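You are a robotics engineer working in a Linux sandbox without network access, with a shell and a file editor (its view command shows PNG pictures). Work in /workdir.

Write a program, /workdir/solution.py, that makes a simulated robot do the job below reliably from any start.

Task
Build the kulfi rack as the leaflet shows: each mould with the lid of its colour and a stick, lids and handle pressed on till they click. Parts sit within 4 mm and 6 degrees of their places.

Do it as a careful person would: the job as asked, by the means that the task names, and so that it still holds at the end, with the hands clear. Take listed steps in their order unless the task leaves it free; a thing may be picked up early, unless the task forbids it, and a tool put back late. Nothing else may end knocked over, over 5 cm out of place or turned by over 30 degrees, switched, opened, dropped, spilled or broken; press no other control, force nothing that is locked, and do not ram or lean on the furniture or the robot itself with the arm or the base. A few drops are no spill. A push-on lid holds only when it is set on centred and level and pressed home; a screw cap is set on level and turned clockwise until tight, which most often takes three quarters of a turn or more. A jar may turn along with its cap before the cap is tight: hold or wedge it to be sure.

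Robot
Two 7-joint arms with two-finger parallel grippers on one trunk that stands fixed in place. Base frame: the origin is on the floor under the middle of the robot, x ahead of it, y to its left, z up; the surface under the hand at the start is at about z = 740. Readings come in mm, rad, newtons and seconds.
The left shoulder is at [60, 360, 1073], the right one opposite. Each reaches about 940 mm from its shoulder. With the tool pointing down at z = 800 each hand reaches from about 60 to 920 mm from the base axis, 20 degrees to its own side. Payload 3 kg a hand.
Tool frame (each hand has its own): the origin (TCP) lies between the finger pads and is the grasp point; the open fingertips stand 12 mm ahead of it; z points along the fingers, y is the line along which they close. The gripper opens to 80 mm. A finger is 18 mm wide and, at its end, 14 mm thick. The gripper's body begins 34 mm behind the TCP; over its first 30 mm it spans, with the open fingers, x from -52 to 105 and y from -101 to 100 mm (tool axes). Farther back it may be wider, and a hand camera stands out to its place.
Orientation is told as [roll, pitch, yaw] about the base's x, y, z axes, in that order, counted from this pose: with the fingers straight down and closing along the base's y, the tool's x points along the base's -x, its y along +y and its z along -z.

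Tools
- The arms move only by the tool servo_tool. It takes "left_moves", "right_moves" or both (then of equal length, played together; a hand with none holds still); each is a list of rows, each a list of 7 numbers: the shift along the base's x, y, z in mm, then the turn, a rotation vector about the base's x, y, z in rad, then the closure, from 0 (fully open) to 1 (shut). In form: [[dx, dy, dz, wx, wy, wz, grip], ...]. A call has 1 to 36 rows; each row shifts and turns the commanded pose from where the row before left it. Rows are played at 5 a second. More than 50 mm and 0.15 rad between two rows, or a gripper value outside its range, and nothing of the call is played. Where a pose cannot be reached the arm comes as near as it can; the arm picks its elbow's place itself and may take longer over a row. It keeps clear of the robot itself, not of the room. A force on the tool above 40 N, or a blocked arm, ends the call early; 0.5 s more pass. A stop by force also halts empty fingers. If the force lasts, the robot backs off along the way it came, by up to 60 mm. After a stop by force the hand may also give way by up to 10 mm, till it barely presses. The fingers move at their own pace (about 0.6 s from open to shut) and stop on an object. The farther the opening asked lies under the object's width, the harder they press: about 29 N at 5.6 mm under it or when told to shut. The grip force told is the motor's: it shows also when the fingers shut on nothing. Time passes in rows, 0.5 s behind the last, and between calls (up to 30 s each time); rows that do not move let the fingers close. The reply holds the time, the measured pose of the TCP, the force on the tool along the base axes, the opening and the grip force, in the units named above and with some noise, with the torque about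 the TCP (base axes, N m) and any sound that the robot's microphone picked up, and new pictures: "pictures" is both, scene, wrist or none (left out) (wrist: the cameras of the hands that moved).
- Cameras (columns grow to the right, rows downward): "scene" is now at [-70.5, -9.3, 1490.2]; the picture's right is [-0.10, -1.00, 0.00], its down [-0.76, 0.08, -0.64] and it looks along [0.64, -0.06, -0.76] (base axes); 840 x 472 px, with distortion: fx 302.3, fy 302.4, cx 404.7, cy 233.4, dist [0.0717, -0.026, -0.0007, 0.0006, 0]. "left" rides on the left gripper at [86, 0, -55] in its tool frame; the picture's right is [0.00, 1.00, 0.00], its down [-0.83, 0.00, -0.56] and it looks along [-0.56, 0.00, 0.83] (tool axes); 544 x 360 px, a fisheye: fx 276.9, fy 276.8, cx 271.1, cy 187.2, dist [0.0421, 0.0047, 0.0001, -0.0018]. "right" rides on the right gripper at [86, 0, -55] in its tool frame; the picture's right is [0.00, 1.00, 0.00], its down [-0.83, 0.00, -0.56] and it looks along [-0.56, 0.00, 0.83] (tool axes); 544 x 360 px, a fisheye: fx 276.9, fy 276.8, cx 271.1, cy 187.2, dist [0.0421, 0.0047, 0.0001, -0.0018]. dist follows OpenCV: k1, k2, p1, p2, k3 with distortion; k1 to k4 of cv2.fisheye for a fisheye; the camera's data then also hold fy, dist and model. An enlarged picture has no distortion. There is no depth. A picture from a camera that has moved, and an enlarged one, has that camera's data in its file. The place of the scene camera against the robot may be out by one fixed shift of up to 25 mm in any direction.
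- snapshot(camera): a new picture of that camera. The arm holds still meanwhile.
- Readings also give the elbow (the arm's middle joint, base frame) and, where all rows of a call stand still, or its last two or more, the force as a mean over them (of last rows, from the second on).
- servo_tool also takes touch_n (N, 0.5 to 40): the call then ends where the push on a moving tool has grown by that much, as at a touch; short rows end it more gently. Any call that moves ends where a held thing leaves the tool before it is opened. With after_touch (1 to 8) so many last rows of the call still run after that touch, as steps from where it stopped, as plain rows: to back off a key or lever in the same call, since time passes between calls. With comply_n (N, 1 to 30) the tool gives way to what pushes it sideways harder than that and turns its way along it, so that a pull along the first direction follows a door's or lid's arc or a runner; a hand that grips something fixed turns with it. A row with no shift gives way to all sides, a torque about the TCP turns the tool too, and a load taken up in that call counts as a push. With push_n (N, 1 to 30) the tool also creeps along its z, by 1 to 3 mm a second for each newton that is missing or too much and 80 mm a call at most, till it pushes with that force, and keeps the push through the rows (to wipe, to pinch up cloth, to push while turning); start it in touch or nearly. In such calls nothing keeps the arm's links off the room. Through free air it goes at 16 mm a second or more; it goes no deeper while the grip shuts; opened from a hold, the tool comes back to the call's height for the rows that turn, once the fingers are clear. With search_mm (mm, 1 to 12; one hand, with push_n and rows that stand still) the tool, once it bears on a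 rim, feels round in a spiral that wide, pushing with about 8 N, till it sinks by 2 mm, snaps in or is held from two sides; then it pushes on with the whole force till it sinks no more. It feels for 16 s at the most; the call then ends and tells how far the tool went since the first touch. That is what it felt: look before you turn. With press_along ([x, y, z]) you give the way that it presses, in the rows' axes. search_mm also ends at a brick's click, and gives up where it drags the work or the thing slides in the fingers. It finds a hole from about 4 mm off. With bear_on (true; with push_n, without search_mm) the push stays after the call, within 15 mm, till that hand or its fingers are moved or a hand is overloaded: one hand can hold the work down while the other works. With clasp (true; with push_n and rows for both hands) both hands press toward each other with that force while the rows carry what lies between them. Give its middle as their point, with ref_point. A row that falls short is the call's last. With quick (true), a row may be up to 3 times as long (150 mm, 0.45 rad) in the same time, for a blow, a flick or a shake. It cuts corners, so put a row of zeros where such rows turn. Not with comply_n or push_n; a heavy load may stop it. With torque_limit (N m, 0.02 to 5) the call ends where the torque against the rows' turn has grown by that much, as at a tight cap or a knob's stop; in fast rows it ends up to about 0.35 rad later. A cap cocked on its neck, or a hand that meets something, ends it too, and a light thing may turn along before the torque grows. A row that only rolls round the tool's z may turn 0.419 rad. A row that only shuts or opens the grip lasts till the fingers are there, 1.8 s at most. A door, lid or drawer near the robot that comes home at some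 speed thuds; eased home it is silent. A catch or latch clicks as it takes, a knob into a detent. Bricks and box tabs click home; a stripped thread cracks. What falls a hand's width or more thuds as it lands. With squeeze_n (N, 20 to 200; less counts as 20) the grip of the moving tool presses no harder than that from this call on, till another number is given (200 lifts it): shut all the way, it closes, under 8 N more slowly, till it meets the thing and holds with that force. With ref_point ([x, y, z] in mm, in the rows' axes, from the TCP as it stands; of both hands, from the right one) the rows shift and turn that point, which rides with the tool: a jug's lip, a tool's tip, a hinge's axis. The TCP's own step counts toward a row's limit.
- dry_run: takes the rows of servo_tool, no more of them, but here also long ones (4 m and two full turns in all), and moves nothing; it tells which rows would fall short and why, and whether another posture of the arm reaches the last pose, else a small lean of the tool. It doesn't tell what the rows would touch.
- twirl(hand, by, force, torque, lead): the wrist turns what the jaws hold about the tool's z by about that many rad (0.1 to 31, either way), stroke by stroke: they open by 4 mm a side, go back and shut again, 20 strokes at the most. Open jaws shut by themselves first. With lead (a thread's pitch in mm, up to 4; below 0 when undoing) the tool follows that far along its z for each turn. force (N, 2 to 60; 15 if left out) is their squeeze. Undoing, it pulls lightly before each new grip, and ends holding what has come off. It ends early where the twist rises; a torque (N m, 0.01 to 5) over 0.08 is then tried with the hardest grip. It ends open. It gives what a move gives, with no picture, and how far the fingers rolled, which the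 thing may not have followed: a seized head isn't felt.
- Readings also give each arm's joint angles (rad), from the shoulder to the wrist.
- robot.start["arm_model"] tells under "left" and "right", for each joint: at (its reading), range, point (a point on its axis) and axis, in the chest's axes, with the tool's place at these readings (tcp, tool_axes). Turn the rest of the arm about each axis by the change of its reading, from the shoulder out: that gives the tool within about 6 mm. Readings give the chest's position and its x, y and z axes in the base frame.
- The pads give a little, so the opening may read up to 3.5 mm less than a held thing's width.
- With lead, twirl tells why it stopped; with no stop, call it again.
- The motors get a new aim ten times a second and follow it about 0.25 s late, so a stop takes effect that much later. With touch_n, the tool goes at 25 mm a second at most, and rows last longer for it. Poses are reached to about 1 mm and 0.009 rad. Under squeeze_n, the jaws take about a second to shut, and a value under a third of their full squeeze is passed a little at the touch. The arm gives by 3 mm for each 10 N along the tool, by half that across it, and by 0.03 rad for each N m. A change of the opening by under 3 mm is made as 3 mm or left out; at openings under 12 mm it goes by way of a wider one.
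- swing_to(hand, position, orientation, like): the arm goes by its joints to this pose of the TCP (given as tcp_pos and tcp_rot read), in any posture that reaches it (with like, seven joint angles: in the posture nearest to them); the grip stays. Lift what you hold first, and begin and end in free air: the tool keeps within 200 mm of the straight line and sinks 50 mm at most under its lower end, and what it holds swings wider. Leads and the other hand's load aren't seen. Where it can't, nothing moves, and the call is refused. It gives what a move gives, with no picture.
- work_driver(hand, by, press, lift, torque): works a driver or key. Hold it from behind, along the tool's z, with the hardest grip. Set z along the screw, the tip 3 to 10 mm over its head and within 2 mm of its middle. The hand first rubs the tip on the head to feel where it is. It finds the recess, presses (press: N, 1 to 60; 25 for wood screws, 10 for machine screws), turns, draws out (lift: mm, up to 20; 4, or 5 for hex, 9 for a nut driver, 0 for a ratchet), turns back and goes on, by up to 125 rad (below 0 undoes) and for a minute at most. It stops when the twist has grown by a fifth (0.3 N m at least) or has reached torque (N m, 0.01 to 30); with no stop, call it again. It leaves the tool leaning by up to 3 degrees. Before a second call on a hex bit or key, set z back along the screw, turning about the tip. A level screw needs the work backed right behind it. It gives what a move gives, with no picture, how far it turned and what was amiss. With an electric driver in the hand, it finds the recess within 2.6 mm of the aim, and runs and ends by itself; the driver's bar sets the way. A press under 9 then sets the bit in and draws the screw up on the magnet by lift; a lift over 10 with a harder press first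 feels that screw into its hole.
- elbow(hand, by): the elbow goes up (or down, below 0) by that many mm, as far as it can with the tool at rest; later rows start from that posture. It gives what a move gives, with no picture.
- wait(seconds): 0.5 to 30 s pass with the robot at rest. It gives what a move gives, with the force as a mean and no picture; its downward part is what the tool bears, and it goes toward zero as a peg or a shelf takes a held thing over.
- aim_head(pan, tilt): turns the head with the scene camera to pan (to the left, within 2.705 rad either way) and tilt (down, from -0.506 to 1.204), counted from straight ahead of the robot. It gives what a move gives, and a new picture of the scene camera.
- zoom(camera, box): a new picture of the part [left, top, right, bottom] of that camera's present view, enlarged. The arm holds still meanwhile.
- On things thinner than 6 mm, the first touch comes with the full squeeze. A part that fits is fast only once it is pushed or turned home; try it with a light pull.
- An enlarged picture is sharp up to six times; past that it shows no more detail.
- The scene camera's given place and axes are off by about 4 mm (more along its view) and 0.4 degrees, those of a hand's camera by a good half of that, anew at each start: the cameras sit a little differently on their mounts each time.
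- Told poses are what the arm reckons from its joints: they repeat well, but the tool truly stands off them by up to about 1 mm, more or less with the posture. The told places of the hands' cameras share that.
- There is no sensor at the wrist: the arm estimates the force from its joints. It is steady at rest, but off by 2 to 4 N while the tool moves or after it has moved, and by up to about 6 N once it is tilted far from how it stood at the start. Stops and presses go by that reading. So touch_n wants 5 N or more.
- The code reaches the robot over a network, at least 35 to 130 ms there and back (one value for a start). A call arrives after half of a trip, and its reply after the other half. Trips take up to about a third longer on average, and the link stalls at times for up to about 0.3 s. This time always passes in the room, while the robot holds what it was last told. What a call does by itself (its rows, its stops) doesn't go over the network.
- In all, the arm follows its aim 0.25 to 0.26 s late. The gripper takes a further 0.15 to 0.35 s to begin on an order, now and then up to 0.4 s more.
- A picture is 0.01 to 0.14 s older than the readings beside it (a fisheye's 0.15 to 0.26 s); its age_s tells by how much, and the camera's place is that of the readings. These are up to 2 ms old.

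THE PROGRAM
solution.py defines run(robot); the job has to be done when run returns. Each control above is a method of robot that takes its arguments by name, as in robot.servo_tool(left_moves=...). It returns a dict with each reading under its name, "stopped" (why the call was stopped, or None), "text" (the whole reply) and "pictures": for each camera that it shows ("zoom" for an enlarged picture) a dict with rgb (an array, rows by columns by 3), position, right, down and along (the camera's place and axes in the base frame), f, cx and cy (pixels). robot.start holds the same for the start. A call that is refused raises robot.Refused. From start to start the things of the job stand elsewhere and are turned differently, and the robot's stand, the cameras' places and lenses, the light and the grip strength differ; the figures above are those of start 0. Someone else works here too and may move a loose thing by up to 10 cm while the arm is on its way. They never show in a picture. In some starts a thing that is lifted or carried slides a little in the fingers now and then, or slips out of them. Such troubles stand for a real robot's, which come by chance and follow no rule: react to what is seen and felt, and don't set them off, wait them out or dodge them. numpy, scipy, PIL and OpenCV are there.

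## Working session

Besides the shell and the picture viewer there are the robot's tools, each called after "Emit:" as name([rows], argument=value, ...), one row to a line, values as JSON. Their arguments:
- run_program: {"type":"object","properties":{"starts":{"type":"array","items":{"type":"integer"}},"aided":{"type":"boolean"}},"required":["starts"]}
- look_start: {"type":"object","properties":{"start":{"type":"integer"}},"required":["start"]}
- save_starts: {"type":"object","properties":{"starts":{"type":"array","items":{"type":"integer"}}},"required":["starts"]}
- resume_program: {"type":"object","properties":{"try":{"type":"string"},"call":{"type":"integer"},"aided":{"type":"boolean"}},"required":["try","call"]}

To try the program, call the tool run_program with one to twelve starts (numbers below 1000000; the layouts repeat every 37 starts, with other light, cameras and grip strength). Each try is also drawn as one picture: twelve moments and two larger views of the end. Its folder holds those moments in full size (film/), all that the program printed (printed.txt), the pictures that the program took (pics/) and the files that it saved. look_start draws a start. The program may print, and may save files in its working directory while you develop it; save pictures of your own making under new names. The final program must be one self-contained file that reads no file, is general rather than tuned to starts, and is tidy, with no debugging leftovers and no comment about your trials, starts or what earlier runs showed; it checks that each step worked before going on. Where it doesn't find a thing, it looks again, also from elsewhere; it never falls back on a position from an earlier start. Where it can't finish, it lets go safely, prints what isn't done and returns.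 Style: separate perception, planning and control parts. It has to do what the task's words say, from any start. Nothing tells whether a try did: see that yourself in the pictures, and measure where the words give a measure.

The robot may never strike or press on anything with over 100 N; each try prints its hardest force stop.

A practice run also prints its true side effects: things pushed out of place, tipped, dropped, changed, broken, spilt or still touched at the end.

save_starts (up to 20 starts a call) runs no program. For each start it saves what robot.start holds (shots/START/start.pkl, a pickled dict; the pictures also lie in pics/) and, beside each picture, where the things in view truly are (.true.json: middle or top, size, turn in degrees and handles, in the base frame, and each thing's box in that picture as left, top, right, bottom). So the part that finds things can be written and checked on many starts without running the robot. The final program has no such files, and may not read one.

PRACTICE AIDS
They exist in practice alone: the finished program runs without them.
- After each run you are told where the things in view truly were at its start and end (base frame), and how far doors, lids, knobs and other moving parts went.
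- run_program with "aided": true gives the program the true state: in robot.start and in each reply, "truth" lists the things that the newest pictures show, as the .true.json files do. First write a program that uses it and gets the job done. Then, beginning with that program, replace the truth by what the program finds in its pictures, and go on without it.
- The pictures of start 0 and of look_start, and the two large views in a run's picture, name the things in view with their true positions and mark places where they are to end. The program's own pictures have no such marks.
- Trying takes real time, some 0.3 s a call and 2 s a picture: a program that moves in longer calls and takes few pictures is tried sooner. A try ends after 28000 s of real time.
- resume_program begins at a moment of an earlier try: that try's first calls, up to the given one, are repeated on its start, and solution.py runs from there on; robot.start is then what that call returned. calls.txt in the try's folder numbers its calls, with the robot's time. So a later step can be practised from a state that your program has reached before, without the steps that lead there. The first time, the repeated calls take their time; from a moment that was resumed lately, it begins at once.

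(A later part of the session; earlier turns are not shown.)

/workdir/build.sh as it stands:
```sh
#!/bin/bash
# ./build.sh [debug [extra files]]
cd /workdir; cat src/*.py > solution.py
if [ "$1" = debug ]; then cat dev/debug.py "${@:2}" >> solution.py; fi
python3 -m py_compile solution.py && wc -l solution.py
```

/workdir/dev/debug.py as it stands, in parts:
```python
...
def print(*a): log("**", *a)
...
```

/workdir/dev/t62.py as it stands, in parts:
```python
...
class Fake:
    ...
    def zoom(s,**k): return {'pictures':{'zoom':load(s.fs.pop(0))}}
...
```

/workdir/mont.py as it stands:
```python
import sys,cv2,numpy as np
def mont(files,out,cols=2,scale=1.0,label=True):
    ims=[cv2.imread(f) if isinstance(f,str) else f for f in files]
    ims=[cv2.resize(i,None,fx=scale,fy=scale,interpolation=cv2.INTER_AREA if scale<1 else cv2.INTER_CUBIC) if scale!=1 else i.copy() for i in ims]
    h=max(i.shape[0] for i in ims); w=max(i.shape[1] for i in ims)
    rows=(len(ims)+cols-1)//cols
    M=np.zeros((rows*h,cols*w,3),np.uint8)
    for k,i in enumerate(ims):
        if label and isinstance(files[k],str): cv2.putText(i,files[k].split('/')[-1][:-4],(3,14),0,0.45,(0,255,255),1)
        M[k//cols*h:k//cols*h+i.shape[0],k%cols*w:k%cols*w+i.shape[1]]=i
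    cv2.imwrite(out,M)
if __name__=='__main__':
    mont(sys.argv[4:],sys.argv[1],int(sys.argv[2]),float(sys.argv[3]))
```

View /tmp/h.png

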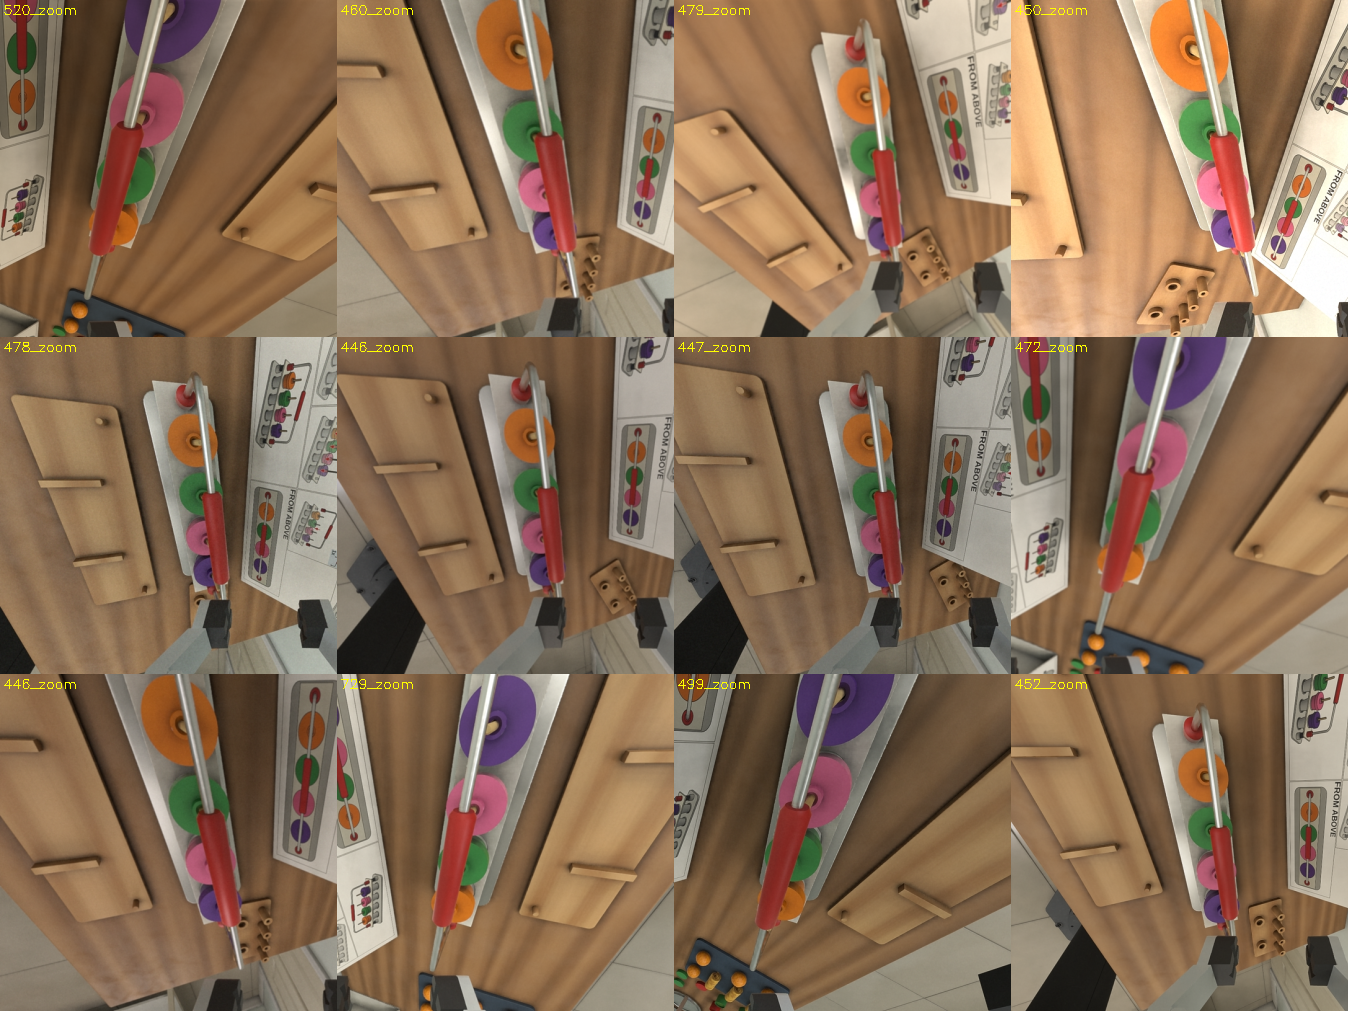

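View /workdir/runs/048_start182/film.png

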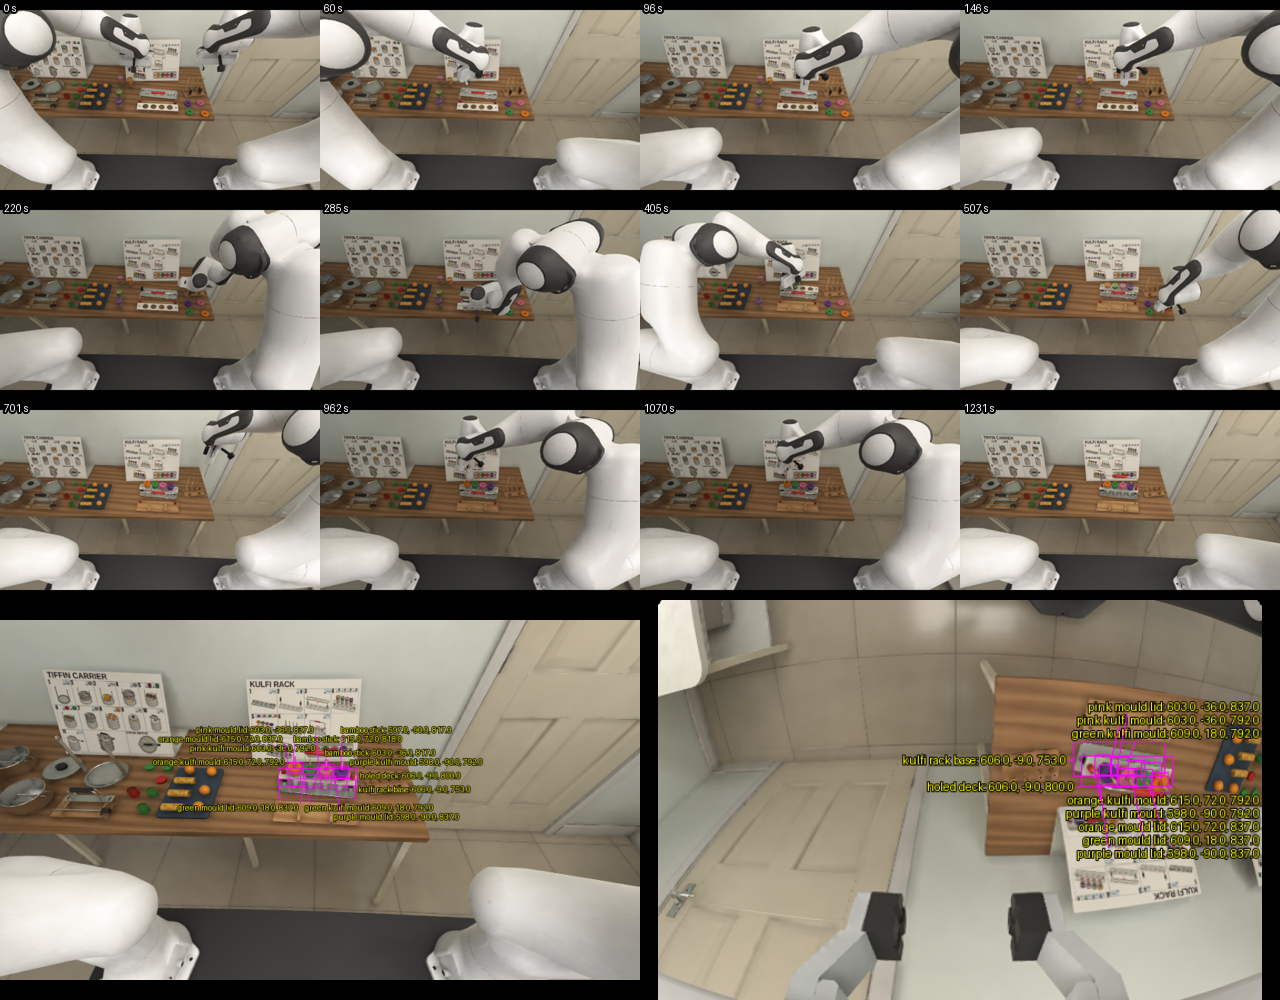

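```bash
cd /workdir; sed -n 2560,2760p solution.py
```

```text
        arm.way_out = UP, arm.aim
        try:
            arm.close_in(raised(start, 4), touch=7, step=5)
            arm.feel_for_table(start)
            if arm.ahead_of(start) > 6:
                raise Setback(f"the stick met something on the way to the {thing.name}")
            arm.close_in(shifted(arm.aim, stroke.shift), touch=7, step=1, way=-stroke.way)
            thing.pose = stroke.after.pose
            arm.move(shifted(arm.aim, -4 * stroke.way), step=5)
        finally:
            thing.miss()
        self.observer.find_missing()
        return True

    # ------------------------------------------------------------ setting down

    def placing(self, goal, hover, spin=None):
        """A reach that brings the held part to a goal, with this spin or the best."""
        arm, kind = self.crew.arm, KINDS[self.crew.arm.part.shape]
        spun = kind if spin is None else replace(kind, spins=spin[None])
        for reach in at_most(8, plan_placings(arm.side, spun, arm.grip, arm.hold, arm.aim, goal,
                                              self.crew.obstacles())):
            if spin is not None or self.crew.can_travel(raised(reach.tool, hover), reach.tool):
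                return reach
        raise Setback(f"the {arm.part.name} can't be set there as it is held")

    def put_in(self, seat):
        """Sets the held part in its seat, lets go and checks that it stays there."""
        arm, thing = self.crew.arm, self.crew.arm.part
        for _ in range(3):
            with trying(seat.name):
                arm.withdraw()
                self.observer.find_missing()
                reach = self.hover_over(seat)
                self.insert(seat.kind, reach.tool)
                break
        else:
            raise Setback(f"the {thing.name} is not in")
        self.release(reach, seat.pose())
        if thing.lost or not thing.is_at(seat.pose()):
            raise Setback(f"the {thing.name} did not stay in its seat")
        seat.part, thing.carrier = thing, seat.bearers[0].carrier or seat.bearers[0]

    def hover_over(self, seat):
        """Holds the part over its seat and measures both; gives the reach that joins them."""
        if not seat.ready:
            raise Setback("what is to bear it is out of place")
        reach = self.placing(seat.pose(), seat.kind.hover)
        self.crew.travel(raised(reach.tool, seat.kind.hover))
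        if seat.kind is HANDLES:
            self.observer.look_at_hold()
            self.observer.check_rack()
        else:
            self.observer.line_up(seat.bearers, seat.spots())
        return self.placing(seat.pose(), seat.kind.hover, reach.spin)

    def insert(self, kind, goal):
        """Lowers the held part into its seat, feeling for it if need be, and presses it home."""
        arm = self.crew.arm
        self.crew.check_room(goal)
        arm.go_to(raised(goal, kind.depth + 6), within=0.5)
        arm.way_out, arm.snapped = (UP, raised(goal, kind.hover)), False
        way = self.thread(kind, goal) if kind.shape is STICK else UP
        if kind.depth < 25 or not arm.close_in(raised(goal, 8), touch=9, step=5, way=way):
            arm.close_in(raised(goal, -4), touch=9, step=2)
        if (arm.ahead_of(goal) > kind.slack and kind.shape is not STICK
                and not (kind.snaps and arm.snapped)):
            arm.feel_for_hole(12)
        if arm.ahead_of(goal) > kind.slack + 0.5 and not (kind.snaps and arm.snapped):
            raise Setback(f"the {arm.part.name} does not go in")
        for force in (20, 27, 33) if kind.snaps else ():
            if not arm.snapped:
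                arm.close_in(raised(goal, -4 - 0.35 * force), touch=force, step=1.5)
                arm.move(raised(arm.pose, 0.5), step=5)
        if kind.snaps and not arm.snapped:
            raise Setback(f"the {arm.part.name} does not click")
        arm.move(raised(arm.pose, 0.5), step=5)

    def thread(self, kind, goal):
        """Dabs round a hole till the held stick enters it; gives the way back from the goal.

        A stick would swivel in the fingers if it were dragged along.
        """
        arm, across = self.crew.arm, goal[:3, 1]
        for dab in DABS @ np.array([np.cross(across, UP), across]):
            over = shifted(raised(goal, kind.depth + 6), dab)
            if dab.any():
                arm.move(raised(arm.aim, -arm.ahead_of(over)), step=5)
                arm.go_to(over, within=0.5)
            if not arm.close_in(raised(over, -18), touch=6, step=2):
                return unit(arm.aim[:3, 3] - goal[:3, 3])
        raise Setback("the stick does not find its hole")

    def release(self, reach, pose):
        """Lets the held part go at this pose, draws back and looks where it is."""
        arm, thing = self.crew.arm, self.crew.arm.part
        arm.let_go(pose)
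        entry, lookout = way_in(thing, replace(reach, tool=arm.aim))
        arm.way_out = reach.way, entry
        arm.withdraw()
        arm.move(lookout, step=20)
        if not self.observer.sees_in_place(thing):
            thing.miss()
            self.observer.find_missing()

    def put_down(self, pose):
        """Sets the held part down outside the rack."""
        arm, hover = self.crew.arm, KINDS[self.crew.arm.part.shape].hover
        reach = self.placing(pose, hover)
        self.crew.travel(raised(reach.tool, hover))
        self.observer.look_at_hold()
        reach = self.placing(pose, hover, reach.spin)
        self.crew.check_room(reach.tool)
        arm.go_to(raised(reach.tool, 40))
        arm.way_out = UP, arm.aim
        if not arm.close_in(raised(reach.tool, 6), touch=9, step=5):
            arm.close_in(raised(reach.tool, -4), touch=7, step=2)
        if arm.ahead_of(reach.tool) > 14:
            raise Setback(f"something is in the way of the {arm.part.name}")
        arm.move(raised(arm.pose, 0.5), step=5)
        self.release(reach, pose)

    def free_hand(self):
        """Draws the working hand back, and puts what it holds where it was or on a free place."""
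        arm, thing = self.crew.arm, self.crew.arm.part
        with contextlib.suppress(Setback):
            arm.withdraw()
        if arm.part:
            kind, obstacles = KINDS[thing.shape], self.crew.obstacles()
            rests = [pose for pose in rest_poses(self.world, thing, thing.pose, obstacles) if any(
                plan_placings(arm.side, kind, arm.grip, arm.hold, arm.aim, pose, obstacles))]
            for pose in [thing.pose, *rests[:6]]:
                with contextlib.suppress(Setback):
                    if arm.part:
                        self.put_down(pose)
        if arm.part:
            self.put_back()

    def put_back(self):
        """Lowers the held part where it was taken, from high up and by touch alone."""
        arm, thing = self.crew.arm, self.crew.arm.part
        with contextlib.suppress(Setback):
            above = raised(thing.pose @ np.linalg.inv(arm.first_hold), 150)
            if not self.crew.can_travel(above):
                self.crew.untwist()
            self.crew.travel(above)
        if arm.part:
            with contextlib.suppress(Slip):
                arm.close_in(ON_TABLE, touch=8, step=5)
                arm.let_go(arm.carried.pose)
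                thing.miss()
        self.crew.rise()


# ======================================================================================
# The job
# ======================================================================================

EASY = 60       # the highest cost of a transfer that is taken without looking for a better way
STROKES = 10    # the most that are made with a rake before it is put back


@dataclass(eq=False)
class Seat:
    """A place for a part, with the things that fit it and the one that was put there.

    It lies on its supports (things or other seats), that far off their middle and at that height.
    """
    name: str
    kind: Kind
    choices: list
    supports: list
    height: float
    offset: tuple = (0, 0)
    part: Thing = None
    patience: int = 14

    @property
    def bearers(self):
        return [it.part if isinstance(it, Seat) else it for it in self.supports]

    @property
    def ready(self):
        """Whether the bearers are known to be in place."""
        return all(it and not it.lost and (it.carrier or it.shape not in KINDS)
                   for it in self.bearers)

    def spots(self):
        """Where each bearer meets the part."""
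        spots = [it.middle + facing_away(it.pose)[:3, :2] @ self.offset for it in self.bearers]
        return [np.r_[spot[:2], TABLE + self.height + self.kind.depth] for spot in spots]

    def pose(self):
        spots = self.spots()
        dx, dy, _ = spots[1] - spots[0] if len(spots) > 1 else self.bearers[0].pose[:3, 0]
        return upright(*np.mean(spots, 0)[:2], TABLE + self.height, np.arctan2(dy, dx))


def leaflet_steps(world):
    """The seats of each step of the leaflet."""
    posts = [Seat(f"{side} post", POSTS, world.all_of(POST), world.all_of(BASE), 10, (x, 0))
```

```bash
cd /workdir; sed -n 2760,2926p solution.py; ls runs/048_start182/pics | grep png | awk -F_ '$1>340' | tr '\n' ' '
```

```text
    posts = [Seat(f"{side} post", POSTS, world.all_of(POST), world.all_of(BASE), 10, (x, 0))
             for side, x in zip(SIDES, PIN_PLACES)]
    deck = Seat("deck", DECKS, world.all_of(DECK), posts, 58)
    moulds, lids, sticks = [], [], []
    for colour, x in MOULD_PLACES.items():
        moulds += [Seat(f"{colour} mould", MOULDS, world.all_of(MOULD, colour), [deck], 10, (x, 0))]
        lids += [Seat(f"{colour} lid", LIDS, world.all_of(LID, colour), moulds[-1:], 87.5)]
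        sticks += [Seat(f"{colour} stick", STICKS, world.all_of(STICK), lids[-1:], 15)]
    handle = Seat("handle", HANDLES, world.all_of(HANDLE), [deck], 63)
    return [posts, [deck], moulds, lids, sticks, [handle]]


def holder_seat(stick):
    """The place in the holder where this stick stands."""
    holder = stick.carrier
    offset = (stick.middle - holder.middle) @ facing_away(holder.pose)[:3, :2]
    return Seat("holder", replace(STICKS, depth=35, hover=70), [stick], [holder], 8, offset)


class Builder:
    """Takes the parts to their seats, step by step, and tries again what did not work."""

    def __init__(self, robot):
        self.world = World()
        self.crew = Crew(robot, self.world)
        self.observer = Observer(robot, self.crew)
        self.handler = Handler(self.crew, self.observer)
        self.steps, self.failures = [], Counter()

    @property
    def seats(self):
        return list(itertools.chain(*self.steps))

    def build(self):
        self.observer.survey()
        self.steps = leaflet_steps(self.world)
        while seats := self.due_seats():
            seats = [seat for seat in seats if seat.patience > 0 and seat.ready]
            if not seats:
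                raise Setback("the next step can't be done")
            self.attempt(seats)

    def due_seats(self):
        """The empty seats of the first step that is not done, once all things are looked for."""
        with contextlib.suppress(Setback):
            self.observer.find_missing()
        for seat in self.seats:
            if seat.part and not seat.part.carrier:
                seat.part = None
        empty = [[seat for seat in step if not seat.part] for step in self.steps]
        return next(filter(None, empty), [])

    def attempt(self, seats):
        """Tries to bring one part to one of these seats, or nearer to that."""
        seat, plan = seats[0], None
        try:
            if choice := self.choose(seats):
                seat, plan = choice
                self.transfer(seat, plan)
            else:
                thing, plan = self.choose_rake(seats)
                self.rake_out(thing, plan)
        except Setback as why:
            print(f"{seat.name}: {why}")
            if plan and not isinstance(why, Slip):
                self.failures[plan.thing, plan.side, plan.grip] += 1
            self.handler.free_hand()
        seat.patience -= 1

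    def transfer(self, seat, plan):
        if seat.kind is HANDLES and not plan.aside:
            self.observer.measure_ahead(seat.bearers[0], seat.spots()[0])
        self.handler.pick(plan)
        if plan.grip.passes:
            self.handler.hand_over()
        if plan.aside:
            self.handler.put_down(plan.goal)
        else:
            self.handler.put_in(seat)

    def rake_out(self, thing, plan):
        """Borrows a stick to draw a thing to where it can be taken."""
        rake = plan.thing
        home = next((seat for seat in self.seats if seat.part is rake), None) or holder_seat(rake)
        self.handler.pick(plan)
        for _ in range(STROKES):
            with trying(thing.name):
                self.observer.find_missing()
                if (thing.lost or not self.handler.rake(thing)
                        or is_free(thing, self.crew.obstacles(thing))):
                    break
        self.handler.put_in(home)

    def finish(self):
        """Takes the hands away and tells what is left to do."""
        with contextlib.suppress(Setback):
            self.handler.free_hand()
            self.crew.park()
        undone = [seat.name for seat in self.seats if not seat.part]
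        if undone or not self.steps:
            print("Not done:", ", ".join(undone) or "the whole rack")
        else:
            print("The rack is built.")

    # ------------------------------------------------------------ choosing

    def spares(self, seat):
        """The things that could go to a seat."""
        seated = [other.part for other in self.seats]
        return [thing for thing in seat.choices if thing not in seated and not thing.lost]

    def pickup(self, thing):
        return Pickup(thing, self.crew.obstacles(thing), self.failures)

    def transfers(self, seat, detours):
        """The transfers that serve a seat, the best first; with detours, also by way of a rest."""
        plans = []
        for pickup in map(self.pickup, self.spares(seat)):
            plans += [pickup.transfers(seat.pose())]
            plans += [pickup.detours(self.world, seat.pose())] if detours else []
        return heapq.merge(*plans, key=by_cost)

    def choose(self, seats):
        """The first seat with an easy transfer; failing that, the first with any."""
        for detours, seat in itertools.product((False, True), seats):
            for plan in at_most(12, self.transfers(seat, detours)):
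                if plan.cost > EASY and not detours:
                    break
                if self.can_do(plan):
                    return seat, plan
        return None

    def choose_rake(self, seats):
        """A part that lies where no hand can take it, and how to take a stick that gets it out."""
        sticks = [stick for stick in self.world.all_of(STICK) if stick.carrier and not stick.lost]
        for thing in dict.fromkeys(itertools.chain(*map(self.spares, seats))):
            for side in nearest_first(thing.middle) * can_be_raked(thing):
                plans = heapq.merge(*[self.pickup(it).takings() for it in sticks], key=by_cost)
                plans = at_most(6, (plan for plan in plans if plan.side == side))
                for plan in at_most(1, filter(self.can_do, plans)):
                    if any(Raking(self.world, thing, plan.thing, side, plan.hold).series()):
                        return thing, plan
        self.crew.untwist()
        raise Setback("no part can be brought there")

    def can_do(self, plan):
        """Whether the arm reaches every pose of a transfer."""
        self.crew.take(plan.side)
        entry, lookout = way_in(plan.thing, plan.pick)
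        onward = []
        if plan.place and not plan.grip.passes:
            above = raised(plan.place.tool, KINDS[plan.thing.shape].hover)
            load = replace(plan.thing, pose=plan.hold)
            onward = [*self.crew.route(entry, above, load, plan.thing), plan.place.tool]
        reached = self.crew.can_travel(lookout, entry, plan.pick.tool, entry, *onward)
        self.failures[plan.thing, plan.side, plan.grip] += 0.5 * (not reached)
        return reached


def run(robot):
    builder = Builder(robot)
    try:
        builder.build()
    except Setback as why:
        print("Giving up:", why)
    finally:
        builder.finish()
347_zoom.png 350_zoom.png 358_zoom.png 368_zoom.png 376_zoom.png 386_zoom.png 394_zoom.png 397_zoom.png 405_zoom.png 415_zoom.png 424_zoom.png 433_zoom.png 442_zoom.png 445_zoom.png 453_zoom.png 460_zoom.png 470_zoom.png 479_zoom.png 487_zoom.png 490_zoom.png 499_zoom.png 506_zoom.png 513_zoom.png 520_zoom.png 529_zoom.png 532_zoom.png 540_zoom.png 567_zoom.png 601_zoom.png 608_zoom.png 616_zoom.png 619_zoom.png 629_zoom.png 639_zoom.png 642_zoom.png 650_zoom.png 661_zoom.png 664_zoom.png 673_zoom.png 682_zoom.png 685_zoom.png 693_zoom.png 702_zoom.png 707_zoom.png 709_zoom.png 717_zoom.png 718_zoom.png 729_zoom.png 
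```

```bash
cd /workdir/runs/048_start182/pics; python3 /workdir/mont.py /tmp/h.png 4 0.62 347_zoom.png 350_zoom.png 358_zoom.png 368_zoom.png 376_zoom.png 386_zoom.png 394_zoom.png 405_zoom.png 415_zoom.png 540_zoom.png 567_zoom.png 601_zoom.png; ls | grep -E "^(35|36|37)"; cd /workdir; grep -n "DABS" -A3 solution.py | head -20; grep -n "def line_up" -A32 solution.py
```

```text
350_zoom.json
350_zoom.png
358_zoom.json
358_zoom.png
368_zoom.json
368_zoom.png
376_zoom.json
376_zoom.png
2455:DABS = [(0, 0), (3.5, 0), (-3.5, 0), (0, 3.5), (0, -3.5), (7, 0), (-7, 0)]
2456-
2457-
2458-@contextlib.contextmanager
--
2644:        for dab in DABS @ np.array([np.cross(across, UP), across]):
2645-            over = shifted(raised(goal, kind.depth + 6), dab)
2646-            if dab.any():
2647-                arm.move(raised(arm.aim, -arm.ahead_of(over)), step=5)
2359:    def line_up(self, bearers, spots):
2360-        """Measures the held part and the things that are to bear it in the same pictures."""
2361-        arm, views = self.crew.arm, []
2362-        for bearer, spot in zip(bearers, spots):
2363-            held, below = arm.carried.points, bearer.points
2364-            views.append(arm.look(np.vstack([
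2365-                held[np.linalg.norm((held - spot)[:, :2], axis=1) < 60],
2366-                below[np.linalg.norm(below - spot, axis=1) < 45]])))
2367-        self.measure_hold(views)
2368-        for bearer, spot, view in zip(bearers, spots, views):
2369-            if view.shows(view.project(spot)):
2370-                self.sight(bearer, 8, view, spot)
2371-
2372-    def check_rack(self):
2373-        """Makes sure that the rack has not been moved, by the part of it that shows best."""
2374-        view, parts = self.crew.arm.outlook(), self.world.riders(*self.world.all_of(BASE))
2375-        hidden = [hidden_share(view, part, self.blockers(part)) for part in parts]
2376-        if min(hidden) < 0.3:
2377-            self.sight(parts[np.argmin(hidden)], 8)
2378-
2379-    def sees_in_place(self, thing):
2380-        """Whether the hand's camera shows a thing at its pose."""
2381-        view = self.crew.arm.look(thing.points)
2382-        fit = measure([view], thing, seated_freedom(thing), self.blockers(thing))
2383-        return fit.quality > FOUND and thing.is_at(fit.pose)
2384-
2385-    # ------------------------------------------------------------ searching
2386-
2387-    def find_missing(self):
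2388-        """Searches for the missing things, and then checks what they may have knocked against."""
2389-        while missing := [thing for thing in self.world.things
2390-                          if thing.lost_at is not None and self.searches[thing] < 2]:
2391-            thing = min(missing, key=lambda it: it.carrier is not None)
```

View /tmp/h.png

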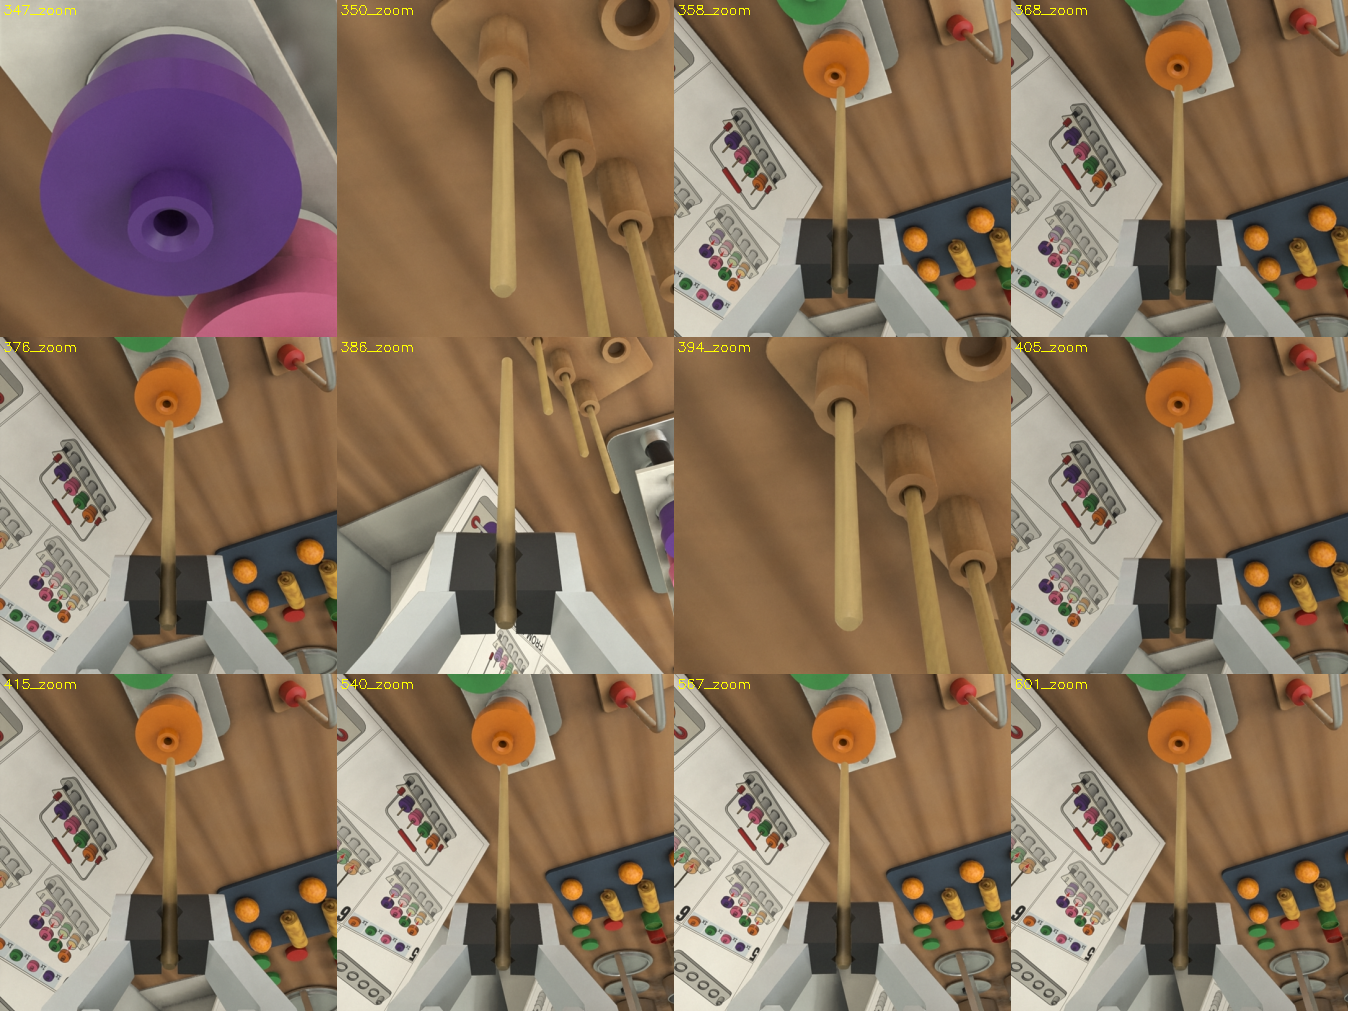

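```bash
cd /workdir; ./build.sh debug
```

```text
2993 solution.py
```

Emit:
run_program(starts=[182], aided=true)

```text
start 182: the program ran to its end; ended at 789 s after 400 calls; force stops 0; side effects: none; picture: runs/049_start182/film.png
truly, at the start (base frame, mm): kulfi rack base middle [606.0, -9.0, 753.0], turned -95.0 degrees; rack post middle [597.0, -236.0, 782.0], turned -79.0 degrees; rack post middle [610.0, -307.0, 782.0], turned -79.0 degrees; holed deck middle [467.0, -3.0, 762.0], turned -92.0 degrees; orange kulfi mould middle [669.0, 205.0, 782.0], turned 128.0 degrees; bamboo stick middle [633.0, -211.0, 810.0], turned -79.0 degrees; green kulfi mould middle [544.0, 257.0, 782.0], turned -160.0 degrees; bamboo stick middle [639.0, -246.0, 810.0], turned -79.0 degrees; pink kulfi mould middle [691.0, 279.0, 782.0], turned 104.0 degrees; bamboo stick middle [646.0, -282.0, 810.0], turned -79.0 degrees; purple kulfi mould middle [469.0, 247.0, 782.0], turned -29.0 degrees; bamboo stick middle [653.0, -317.0, 810.0], turned -79.0 degrees; orange mould lid middle [433.0, -310.0, 749.0], turned 68.0 degrees; green mould lid middle [446.0, -214.0, 749.0], turned 170.0 degrees; pink mould lid middle [524.0, -300.0, 749.0], turned 146.0 degrees; purple mould lid middle [517.0, -214.0, 749.0], turned 78.0 degrees
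truly, at the end (base frame, mm): kulfi rack base middle [606.0, -9.0, 753.0], turned -95.0 degrees; rack post middle [595.0, -131.0, 784.0], turned 144.0 degrees; rack post middle [617.0, 112.0, 784.0], turned 16.0 degrees; holed deck middle [606.0, -10.0, 800.0], turned 85.0 degrees; orange kulfi mould middle [613.0, 71.0, 792.0], turned 152.0 degrees; bamboo stick middle [598.0, -90.0, 817.0], turned -82.0 degrees; green kulfi mould middle [608.0, 17.0, 792.0], turned 90.0 degrees; bamboo stick middle [604.0, -39.0, 818.0], turned -82.0 degrees; pink kulfi mould middle [604.0, -38.0, 792.0], turned 124.0 degrees; bamboo stick middle [608.0, 16.0, 817.0], turned -82.0 degrees; purple kulfi mould middle [598.0, -90.0, 792.0], turned -13.0 degrees; bamboo stick middle [614.0, 71.0, 817.0], turned -82.0 degrees; orange mould lid middle [613.0, 71.0, 837.0], turned 86.0 degrees; green mould lid middle [608.0, 17.0, 837.0], turned -180.0 degrees; pink mould lid middle [604.0, -38.0, 837.0], turned 146.0 degrees; purple mould lid middle [598.0, -90.0, 837.0], turned 78.0 degrees
  788 ** The rack is built.
```

```bash
cd /workdir; ./build.sh; cmp solution.py dev/solution_v48.py; awk '/STEP orange stick/{f=1} f' runs/049_start182/log.txt | head -90 | cut -c1-230
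```

```text
2926 solution.py
  608 STEP orange stick r+0:1 [ 652.4 -318.   810.4]
  613    #294 r 12  [ 652.4 -318.3  910.4] [ 0.1 -0.1 62.9] F [-1.5  1.  -1. ] gap 49.8
  613  fit150 sight stick q0.85 d [0.4 0.5 0. ] lean 0.3 dyaw 0.0 ERR [-0.2 -0.5  0.4] tilt 0
  614    #296 r 3  [ 652.8 -317.3  894. ] [-0.2  0.4 62.9] F [-0.9  0.4  0.9] gap 21.6
  616    #297 r 6 {'touch_n': 10} [ 652.4 -317.4  864.7] [-0.2  0.4 62.9] F [-1.8 -0.3  0.3] gap 21.6
  617    #298 r 2  [ 652.4 -317.5  865.1] [-0.2  0.4 62.9] F [-1.9 -0.9 -0.3] gap 21.6
  619    #299 r 3  [ 652.8 -317.6  865.3] [ 0.2  0.6 62.9] F [-1.4  0.   0.1] gap 4.8
  621    #300 r 7  [ 653.  -317.4  913.1] [ 0.3  0.6 62.9] F [-1.4 -1.1 -3.1] gap 4.8
  628    #302 r 31  [614.4  70.6 996.9] [ 0.1  0.4 61.9] F [-0.2  0.7  0.6] gap 4.8
  628  fit151 measure_hold stick q0.82 d [ 0.4 -0.2  0. ] lean 0.1 dyaw -0.0 ERR [ 0.8 -0.4  0.1] tilt 0
  628  fit152 measure_hold stick q0.84 d [-0.2 -1.2  1. ] lean 0.6 dyaw -0.0 ERR [ 0.3 -1.4  1. ] tilt 0
  628  fit153 sight orange lid q0.85 d [-1.  -0.2  0. ] lean 0.0 dyaw -0.0 ERR [ 0.4 -0.9  0. ] tilt 0
  630    #304 r 4  [612.7  70.1 968.8] [ 0.1  0.4 61.9] F [-0.4 -0.1  1.2] gap 4.8
  633    #305 r 9 {'touch_n': 6} [613.3  70.  951. ] [ 0.1  0.4 61.9] F [-0.2 -1.2  1.5] gap 4.8
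  636    #306 r 15 {'touch_n': 9} [613.4  70.1 881. ] [ 0.   0.4 61.9] F [ 0.2 -1.4  1. ] gap 4.8
  638    #307 r 6 {'touch_n': 9} [613.6  70.4 872.2] [ 0.   0.5 61.9] F [ 0.4 -1.2  7.3] gap 4.8
  639    #308 r 3  [614.4  70.3 873. ] [ 0.1  0.4 61.9] F [ 0.  -0.1 -0.6] gap 4.8
  641    #309 r 3  [614.4  70.3 873.1] [ 0.1  0.4 61.9] F [ 0.2 -0.1 -0.6] gap 21.6
  642    #310 r 5  [614.1  70.7 900.7] [ 0.1  0.4 61.9] F [ 0.1  0.6 -2.5] gap 21.6
  644    #311 r 3  [613.5  70.  917.9] [ 0.1  0.4 61.9] F [-0.6 -0.8 -0.7] gap 21.6
  644  fit154 sees_in_place stick q0.77 d [0.4 0.1 0.2] lean 0.1 dyaw 0.0 ERR [-0.2 -0.8  0.7] tilt 0
  644 STEP green stick r+0:1 [ 645.9 -282.6  810.5]
  649    #314 r 17  [ 645.9 -282.8  910.1] [-0.1  0.1 62.6] F [-1.3  0.6 -1.8] gap 49.8
  649  fit155 sight stick q0.80 d [0.2 0.3 0. ] lean 0.2 dyaw 0.0 ERR [ 0.  -0.3  0.5] tilt 0
  650    #316 r 3  [ 646.1 -281.5  894.3] [-0.1  0.1 63.1] F [-1.8 -0.8  0.9] gap 21.6
  652    #317 r 6 {'touch_n': 10} [ 646.2 -281.9  865.2] [-0.1  0.1 63.1] F [-0.3  0.3  1.2] gap 21.6
  653    #318 r 2  [ 646.2 -282.2  865.4] [-0.1  0.1 63.1] F [-0.4  0.2  1.1] gap 21.6
  655    #319 r 3  [ 646.3 -282.2  865.4] [ 0.3  0.4 63.1] F [-1.2 -0.4  1.1] gap 4.8
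  657    #320 r 7  [ 645.8 -282.2  913.3] [ 0.3  0.4 63.1] F [-0.8 -0.7 -1.9] gap 4.8
  663    #322 r 26  [608.9  16.6 997.1] [ 0.1  0.4 62. ] F [-0.1 -0.9  0.4] gap 4.8
  663  fit156 measure_hold stick q0.85 d [-0.2  0.   0.2] lean 0.3 dyaw -0.0 ERR [-0.3 -0.6  0.4] tilt 0
  663  fit157 measure_hold stick q0.86 d [-0.7 -1.   1.2] lean 0.4 dyaw -0.0 ERR [-0.8 -1.6  1.4] tilt 0
  663  fit158 sight green lid q0.86 d [-0.6 -0.6 -0. ] lean 0.0 dyaw -0.0 ERR [-0.1 -1.1 -0. ] tilt 0
  665    #324 r 4  [608.   16.3 969.1] [ 0.1  0.4 62. ] F [ 0.5 -1.4  0.8] gap 4.8
  668    #325 r 9 {'touch_n': 6} [608.1  16.2 951.5] [ 0.1  0.4 62. ] F [-0.8 -1.5  0.9] gap 4.8
  671    #326 r 15 {'touch_n': 9} [607.8  15.7 881. ] [ 0.1  0.4 62. ] F [-1.   0.6  1. ] gap 4.8
  673    #327 r 6 {'touch_n': 9} [608.3  16.3 872.4] [ 0.2  0.5 61.9] F [-1.8 -0.4  5.2] gap 4.8
  674    #328 r 3  [608.5  16.1 873.7] [ 0.1  0.4 62. ] F [-1.1 -1.5 -0.7] gap 4.8
  676    #329 r 3  [608.5  16.1 873.8] [ 0.1  0.4 62. ] F [-1.2 -1.5 -0.7] gap 21.6
  678    #330 r 5  [608.3  16.6 900.5] [ 0.1  0.4 62. ] F [-1.4 -0.2 -2.3] gap 21.6
  679    #331 r 3  [608.3  16.5 918.6] [ 0.2  0.4 62. ] F [-1.2 -1.  -2.2] gap 21.6
  679  fit159 sees_in_place stick q0.76 d [0.1 0.1 0.2] lean 0.1 dyaw -0.0 ERR [-0.  -0.   0.7] tilt 0
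  679 STEP pink stick r+0:0 [ 639.3 -247.2  810.5]
  683    #334 r 13  [ 639.8 -247.4  910.7] [-0.1  0.  62.8] F [-1.6  1.  -0.9] gap 49.8
  683  fit160 sight stick q0.80 d [0.2 0.3 0. ] lean 0.1 dyaw 0.0 ERR [ 0.5 -0.9  0.5] tilt 0
  685    #336 r 3  [ 639.8 -246.7  894. ] [-0.1  0.  62.8] F [-0.5 -1.8  1.3] gap 21.6
  686    #337 r 6 {'touch_n': 10} [ 639.4 -246.9  865.5] [-0.1  0.  62.8] F [-1.1 -0.7  0.9] gap 21.6
  688    #338 r 2  [ 639.4 -247.   865.3] [-0.1  0.  62.8] F [-1.2 -0.8  0.8] gap 21.6
  689    #339 r 3  [ 639.4 -247.   865.3] [-0.1  0.  62.8] F [-1.2 -0.8  0.9] gap 4.8
  691    #340 r 7  [ 639.3 -247.4  913.1] [-0.1  0.  62.7] F [-1.4 -1.5 -2.9] gap 4.8
  696    #342 r 21  [603.7 -38.7 996.7] [ 0.2 -0.1 62.1] F [-0.1 -1.2 -0.9] gap 4.8
  696  fit161 measure_hold stick q0.84 d [ 0.6 -0.   0.4] lean 0.3 dyaw -0.0 ERR [ 0.1 -0.4  0.3] tilt 0
  696  fit162 measure_hold stick q0.84 d [ 0.1 -0.9  1.2] lean 0.7 dyaw 0.0 ERR [-0.3 -1.2  1.1] tilt 0
  696  fit163 sight pink lid q0.82 d [-0.4  0.3  0.1] lean 0.0 dyaw 0.0 ERR [ 0.6 -0.2  0.1] tilt 0
  699    #344 r 4  [603.  -38.1 968.6] [ 0.2 -0.1 62.1] F [ 0.5 -1.4  0.7] gap 4.8
  701    #345 r 9 {'touch_n': 6} [603.3 -38.2 951.1] [ 0.2 -0.1 62.1] F [-0.4 -0.4  0.4] gap 4.8
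  705    #346 r 15 {'touch_n': 9} [602.7 -38.3 880.6] [ 0.2 -0.1 62.1] F [0.9 0.2 0.3] gap 4.8
  707    #347 r 6 {'touch_n': 9} [603.6 -37.8 872.2] [ 0.2 -0.1 62.1] F [-1.2 -0.6  2.1] gap 4.8 stopped in row 6 (right hand): TOUCH
  708    #348 r 2  [603.6 -37.8 872.2] [ 0.2 -0.1 62.1] F [-1.2 -0.7  1.8] gap 4.8
  710    #349 r 3  [603.7 -38.6 872.3] [-0.1  0.3 62.1] F [-0.3  0.   0.5] gap 21.6
  711    #350 r 5  [603.  -38.2 900.8] [-0.1  0.3 62.1] F [ 0.  -1.5 -2.8] gap 21.6
  713    #351 r 3  [602.7 -37.9 917. ] [ 0.2 -0.1 62.1] F [-0.2  0.1 -1.9] gap 21.6
  713  fit164 sees_in_place stick q0.76 d [ 0.5 -0.8  0.1] lean 0.2 dyaw 0.0 ERR [ 0.1  0.1 -0.4] tilt 1
  713 STEP purple stick r+0:0 [ 632.8 -211.8  810.5]
  716    #354 r 10  [ 632.7 -212.   910.3] [-0.2  0.  62.8] F [ 0.4  0.7 -0.8] gap 49.8
  716  fit165 sight stick q0.86 d [0.2 0.3 0. ] lean 0.1 dyaw -0.0 ERR [-0.  -0.5  0.5] tilt 0
  718    #356 r 3  [ 633.7 -211.3  894.6] [-0.2  0.1 62.8] F [ 0.  -0.8  0.7] gap 21.6
  720    #357 r 6 {'touch_n': 10} [ 633.7 -211.7  864.5] [-0.2  0.1 62.8] F [-1.1  0.  -0.4] gap 21.6
  720    #358 r 2  [ 633.7 -211.8  864.6] [ 0.3  0.3 62.8] F [-0.7 -0.2 -0.7] gap 21.6
  722    #359 r 3  [ 633.7 -211.8  864.5] [ 0.3  0.3 62.8] F [-0.7 -0.1 -0.7] gap 4.8
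  724    #360 r 7  [ 633.4 -212.2  913.4] [ 0.3  0.3 62.8] F [-1.2 -0.8 -2.7] gap 4.8
  727    #362 r 12  [598.4 -91.  996.7] [ 0.2  0.2 61.7] F [-0.3 -2.8 -1.3] gap 4.8
  727  fit166 measure_hold stick q0.85 d [ 0.1 -0.2  0. ] lean 0.2 dyaw -0.0 ERR [ 0.5 -0.2 -0.2] tilt 0
  727  fit167 measure_hold stick q0.86 d [-0.3 -1.   0.8] lean 0.5 dyaw -0.0 ERR [ 0.1 -1.   0.6] tilt 0
  727  fit168 sight purple lid q0.88 d [-0.7  0.5  0. ] lean 0.0 dyaw 0.0 ERR [-0.1 -0.7  0. ] tilt 0
  730    #364 r 4  [597.7 -90.3 968.5] [ 0.2  0.2 61.7] F [-0.9 -0.4 -0.4] gap 4.8
  732    #365 r 10 {'touch_n': 6} [597.5 -90.3 950.4] [ 0.2  0.2 61.7] F [-0.9 -0.9  0.3] gap 4.8
  736    #366 r 15 {'touch_n': 9} [597.7 -90.  880.3] [ 0.2  0.2 61.7] F [-0.2  0.3  0.4] gap 4.8
  738    #367 r 6 {'touch_n': 9} [598.3 -89.9 871.6] [ 0.2  0.4 61.7] F [-2.  -0.3  8.2] gap 4.8
  739    #368 r 3  [598.1 -89.9 872.6] [ 0.2  0.2 61.7] F [-1.3 -0.1  0.2] gap 4.8
  741    #369 r 3  [598.2 -90.  872.6] [ 0.2  0.2 61.7] F [-1.3 -0.2  0.1] gap 21.6
  742    #370 r 5  [598.2 -90.2 900.9] [ 0.2  0.2 61.7] F [ 0.1 -0.7 -1.4] gap 21.6
  744    #371 r 3  [598.  -89.5 917.4] [ 0.2  0.2 61.7] F [-1.9 -2.1 -2.4] gap 21.6
  744  fit169 sees_in_place stick q0.77 d [0.1 0.5 0.3] lean 0.1 dyaw 0.0 ERR [ 0.1 -0.3  0.8] tilt 0
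  744 STEP handle r-7:2 [513.   -5.5 804.6]
  747    #375 r 7  [599.1 -50.2 975.6] [-0.2  0.  80. ] F [-0.4 -0.9 -1.6] gap 80.1
  747  fit170 sight deck q0.79 d [0.1 0.3 0.1] lean 0.0 dyaw 0.0 ERR [-0.  -0.6  0.6] tilt 0
  750    #377 r 9  [512.6  -4.4 955.8] [-24.   -6.4  91.2] F [-0.9 -1.5 -0.8] gap 50.1
  750  fit171 sight handle q0.70 d [ 0.4  0.2 -0. ] lean 0.1 dyaw 0.0
  753    #379 r 7  [513.6  -5.3 881. ] [-24.   -6.4  91.2] F [0.2 0.  0.7] gap 36.1
```

```bash
cd /workdir; grep -n "def close_in" -A32 solution.py; grep -n "def go_to" -A25 solution.py;  grep -n "def ahead_of" -A6 solution.py; cat > solution.py <<'EOF'
import numpy as np
def show(tag, o):
    print(tag, o.get("stopped"), o["right_tcp_pos"], np.degrees(o["right_tcp_rot"]).round(1), "F", o["right_wrist_force"], "T", o["right_wrist_torque"], o["right_finger_gap"])
def run(robot):
    print(robot.start["text"][:900])
    show("wait", robot.wait(seconds=1))
    robot.zoom(camera="right", box=[200, 60, 344, 260])
    for k in range(6):
        show("down", robot.servo_tool(right_moves=[[0, 0, -1, 0, 0, 0, 1]] * 2 + [[0, 0, 0, 0, 0, 0, 1]] * 3, touch_n=12))
    robot.zoom(camera="right", box=[200, 60, 344, 260])
EOF
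```

```text
1998:    def close_in(self, goal, touch, step, way=UP):
1999-        """Goes against a way till it is level with the goal or bears with that force."""
2000-        length = (self.aim[:3, 3] - goal[:3, 3]) @ way
2001-        depths = np.linspace(0, length, int(max(length, 0) / step) + 2)[1:]
2002-        return self.play([shifted(self.aim, -depth * way) for depth in depths], touch_n=touch)
2003-
2004-    def feel_for_table(self, goal):
2005-        """Goes down to a little under the goal or till it touches, and rises just clear."""
2006-        self.close_in(raised(goal, -4), touch=6, step=1)
2007-        self.move(raised(self.pose, 0.7), step=5)
2008-
2009-    def feel_for_hole(self, push):
2010-        """Feels round in a spiral till the held part sinks."""
2011-        self.play([self.aim] * 3, push_n=push, search_mm=4, press_along=[0, 0, -1])
2012-
2013-    def withdraw(self):
2014-        """Leaves by the way out."""
2015-        if self.way_out:
2016-            way, end = self.way_out
2017-            self.move(shifted(self.aim, max(-self.ahead_of(end, way), 0) * way), step=13)
2018-            self.way_out = None
2019-
2020-    def set_fingers(self, opening):
2021-        self.opening = opening
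2022-        self.play([self.aim] * 3)
2023-
2024-    def grasp(self, thing, grip, spin):
2025-        """Shuts the fingers on a thing, which draws it to the middle between them."""
2026-        self.set_fingers(0)
2027-        if abs(self.gap - grip.width) > min(4, grip.width / 2):
2028-            gap = self.gap
2029-            self.set_fingers(grip.opening)
2030-            raise Setback(f"the fingers closed to {gap:.0f} mm, not on the {thing.name}")
1984:    def go_to(self, goal, within=1.0):
1985-        """Moves straight to a pose and corrects what is left, sideways above all."""
1986-        for _ in range(3):
1987-            self.move(goal, step=20)
1988-            miss = self.pose[:3, 3] - goal[:3, 3]
1989-            if np.linalg.norm(miss * (1, 1, 0.4)) < within:
1990-                return
1991-        if np.linalg.norm(miss) > 3:
1992-            raise Setback(f"the {self.side} arm falls short of its goal")
1993-
1994-    def ahead_of(self, pose, way=UP):
1995-        """How far the tool stands from a pose, counted along a way."""
1996-        return (self.pose[:3, 3] - pose[:3, 3]) @ way
1997-
1998-    def close_in(self, goal, touch, step, way=UP):
1999-        """Goes against a way till it is level with the goal or bears with that force."""
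2000-        length = (self.aim[:3, 3] - goal[:3, 3]) @ way
2001-        depths = np.linspace(0, length, int(max(length, 0) / step) + 2)[1:]
2002-        return self.play([shifted(self.aim, -depth * way) for depth in depths], touch_n=touch)
2003-
2004-    def feel_for_table(self, goal):
2005-        """Goes down to a little under the goal or till it touches, and rises just clear."""
2006-        self.close_in(raised(goal, -4), touch=6, step=1)
2007-        self.move(raised(self.pose, 0.7), step=5)
2008-
2009-    def feel_for_hole(self, push):
1994:    def ahead_of(self, pose, way=UP):
1995-        """How far the tool stands from a pose, counted along a way."""
1996-        return (self.pose[:3, 3] - pose[:3, 3]) @ way
1997-
1998-    def close_in(self, goal, touch, step, way=UP):
1999-        """Goes against a way till it is level with the goal or bears with that force."""
2000-        length = (self.aim[:3, 3] - goal[:3, 3]) @ way
```

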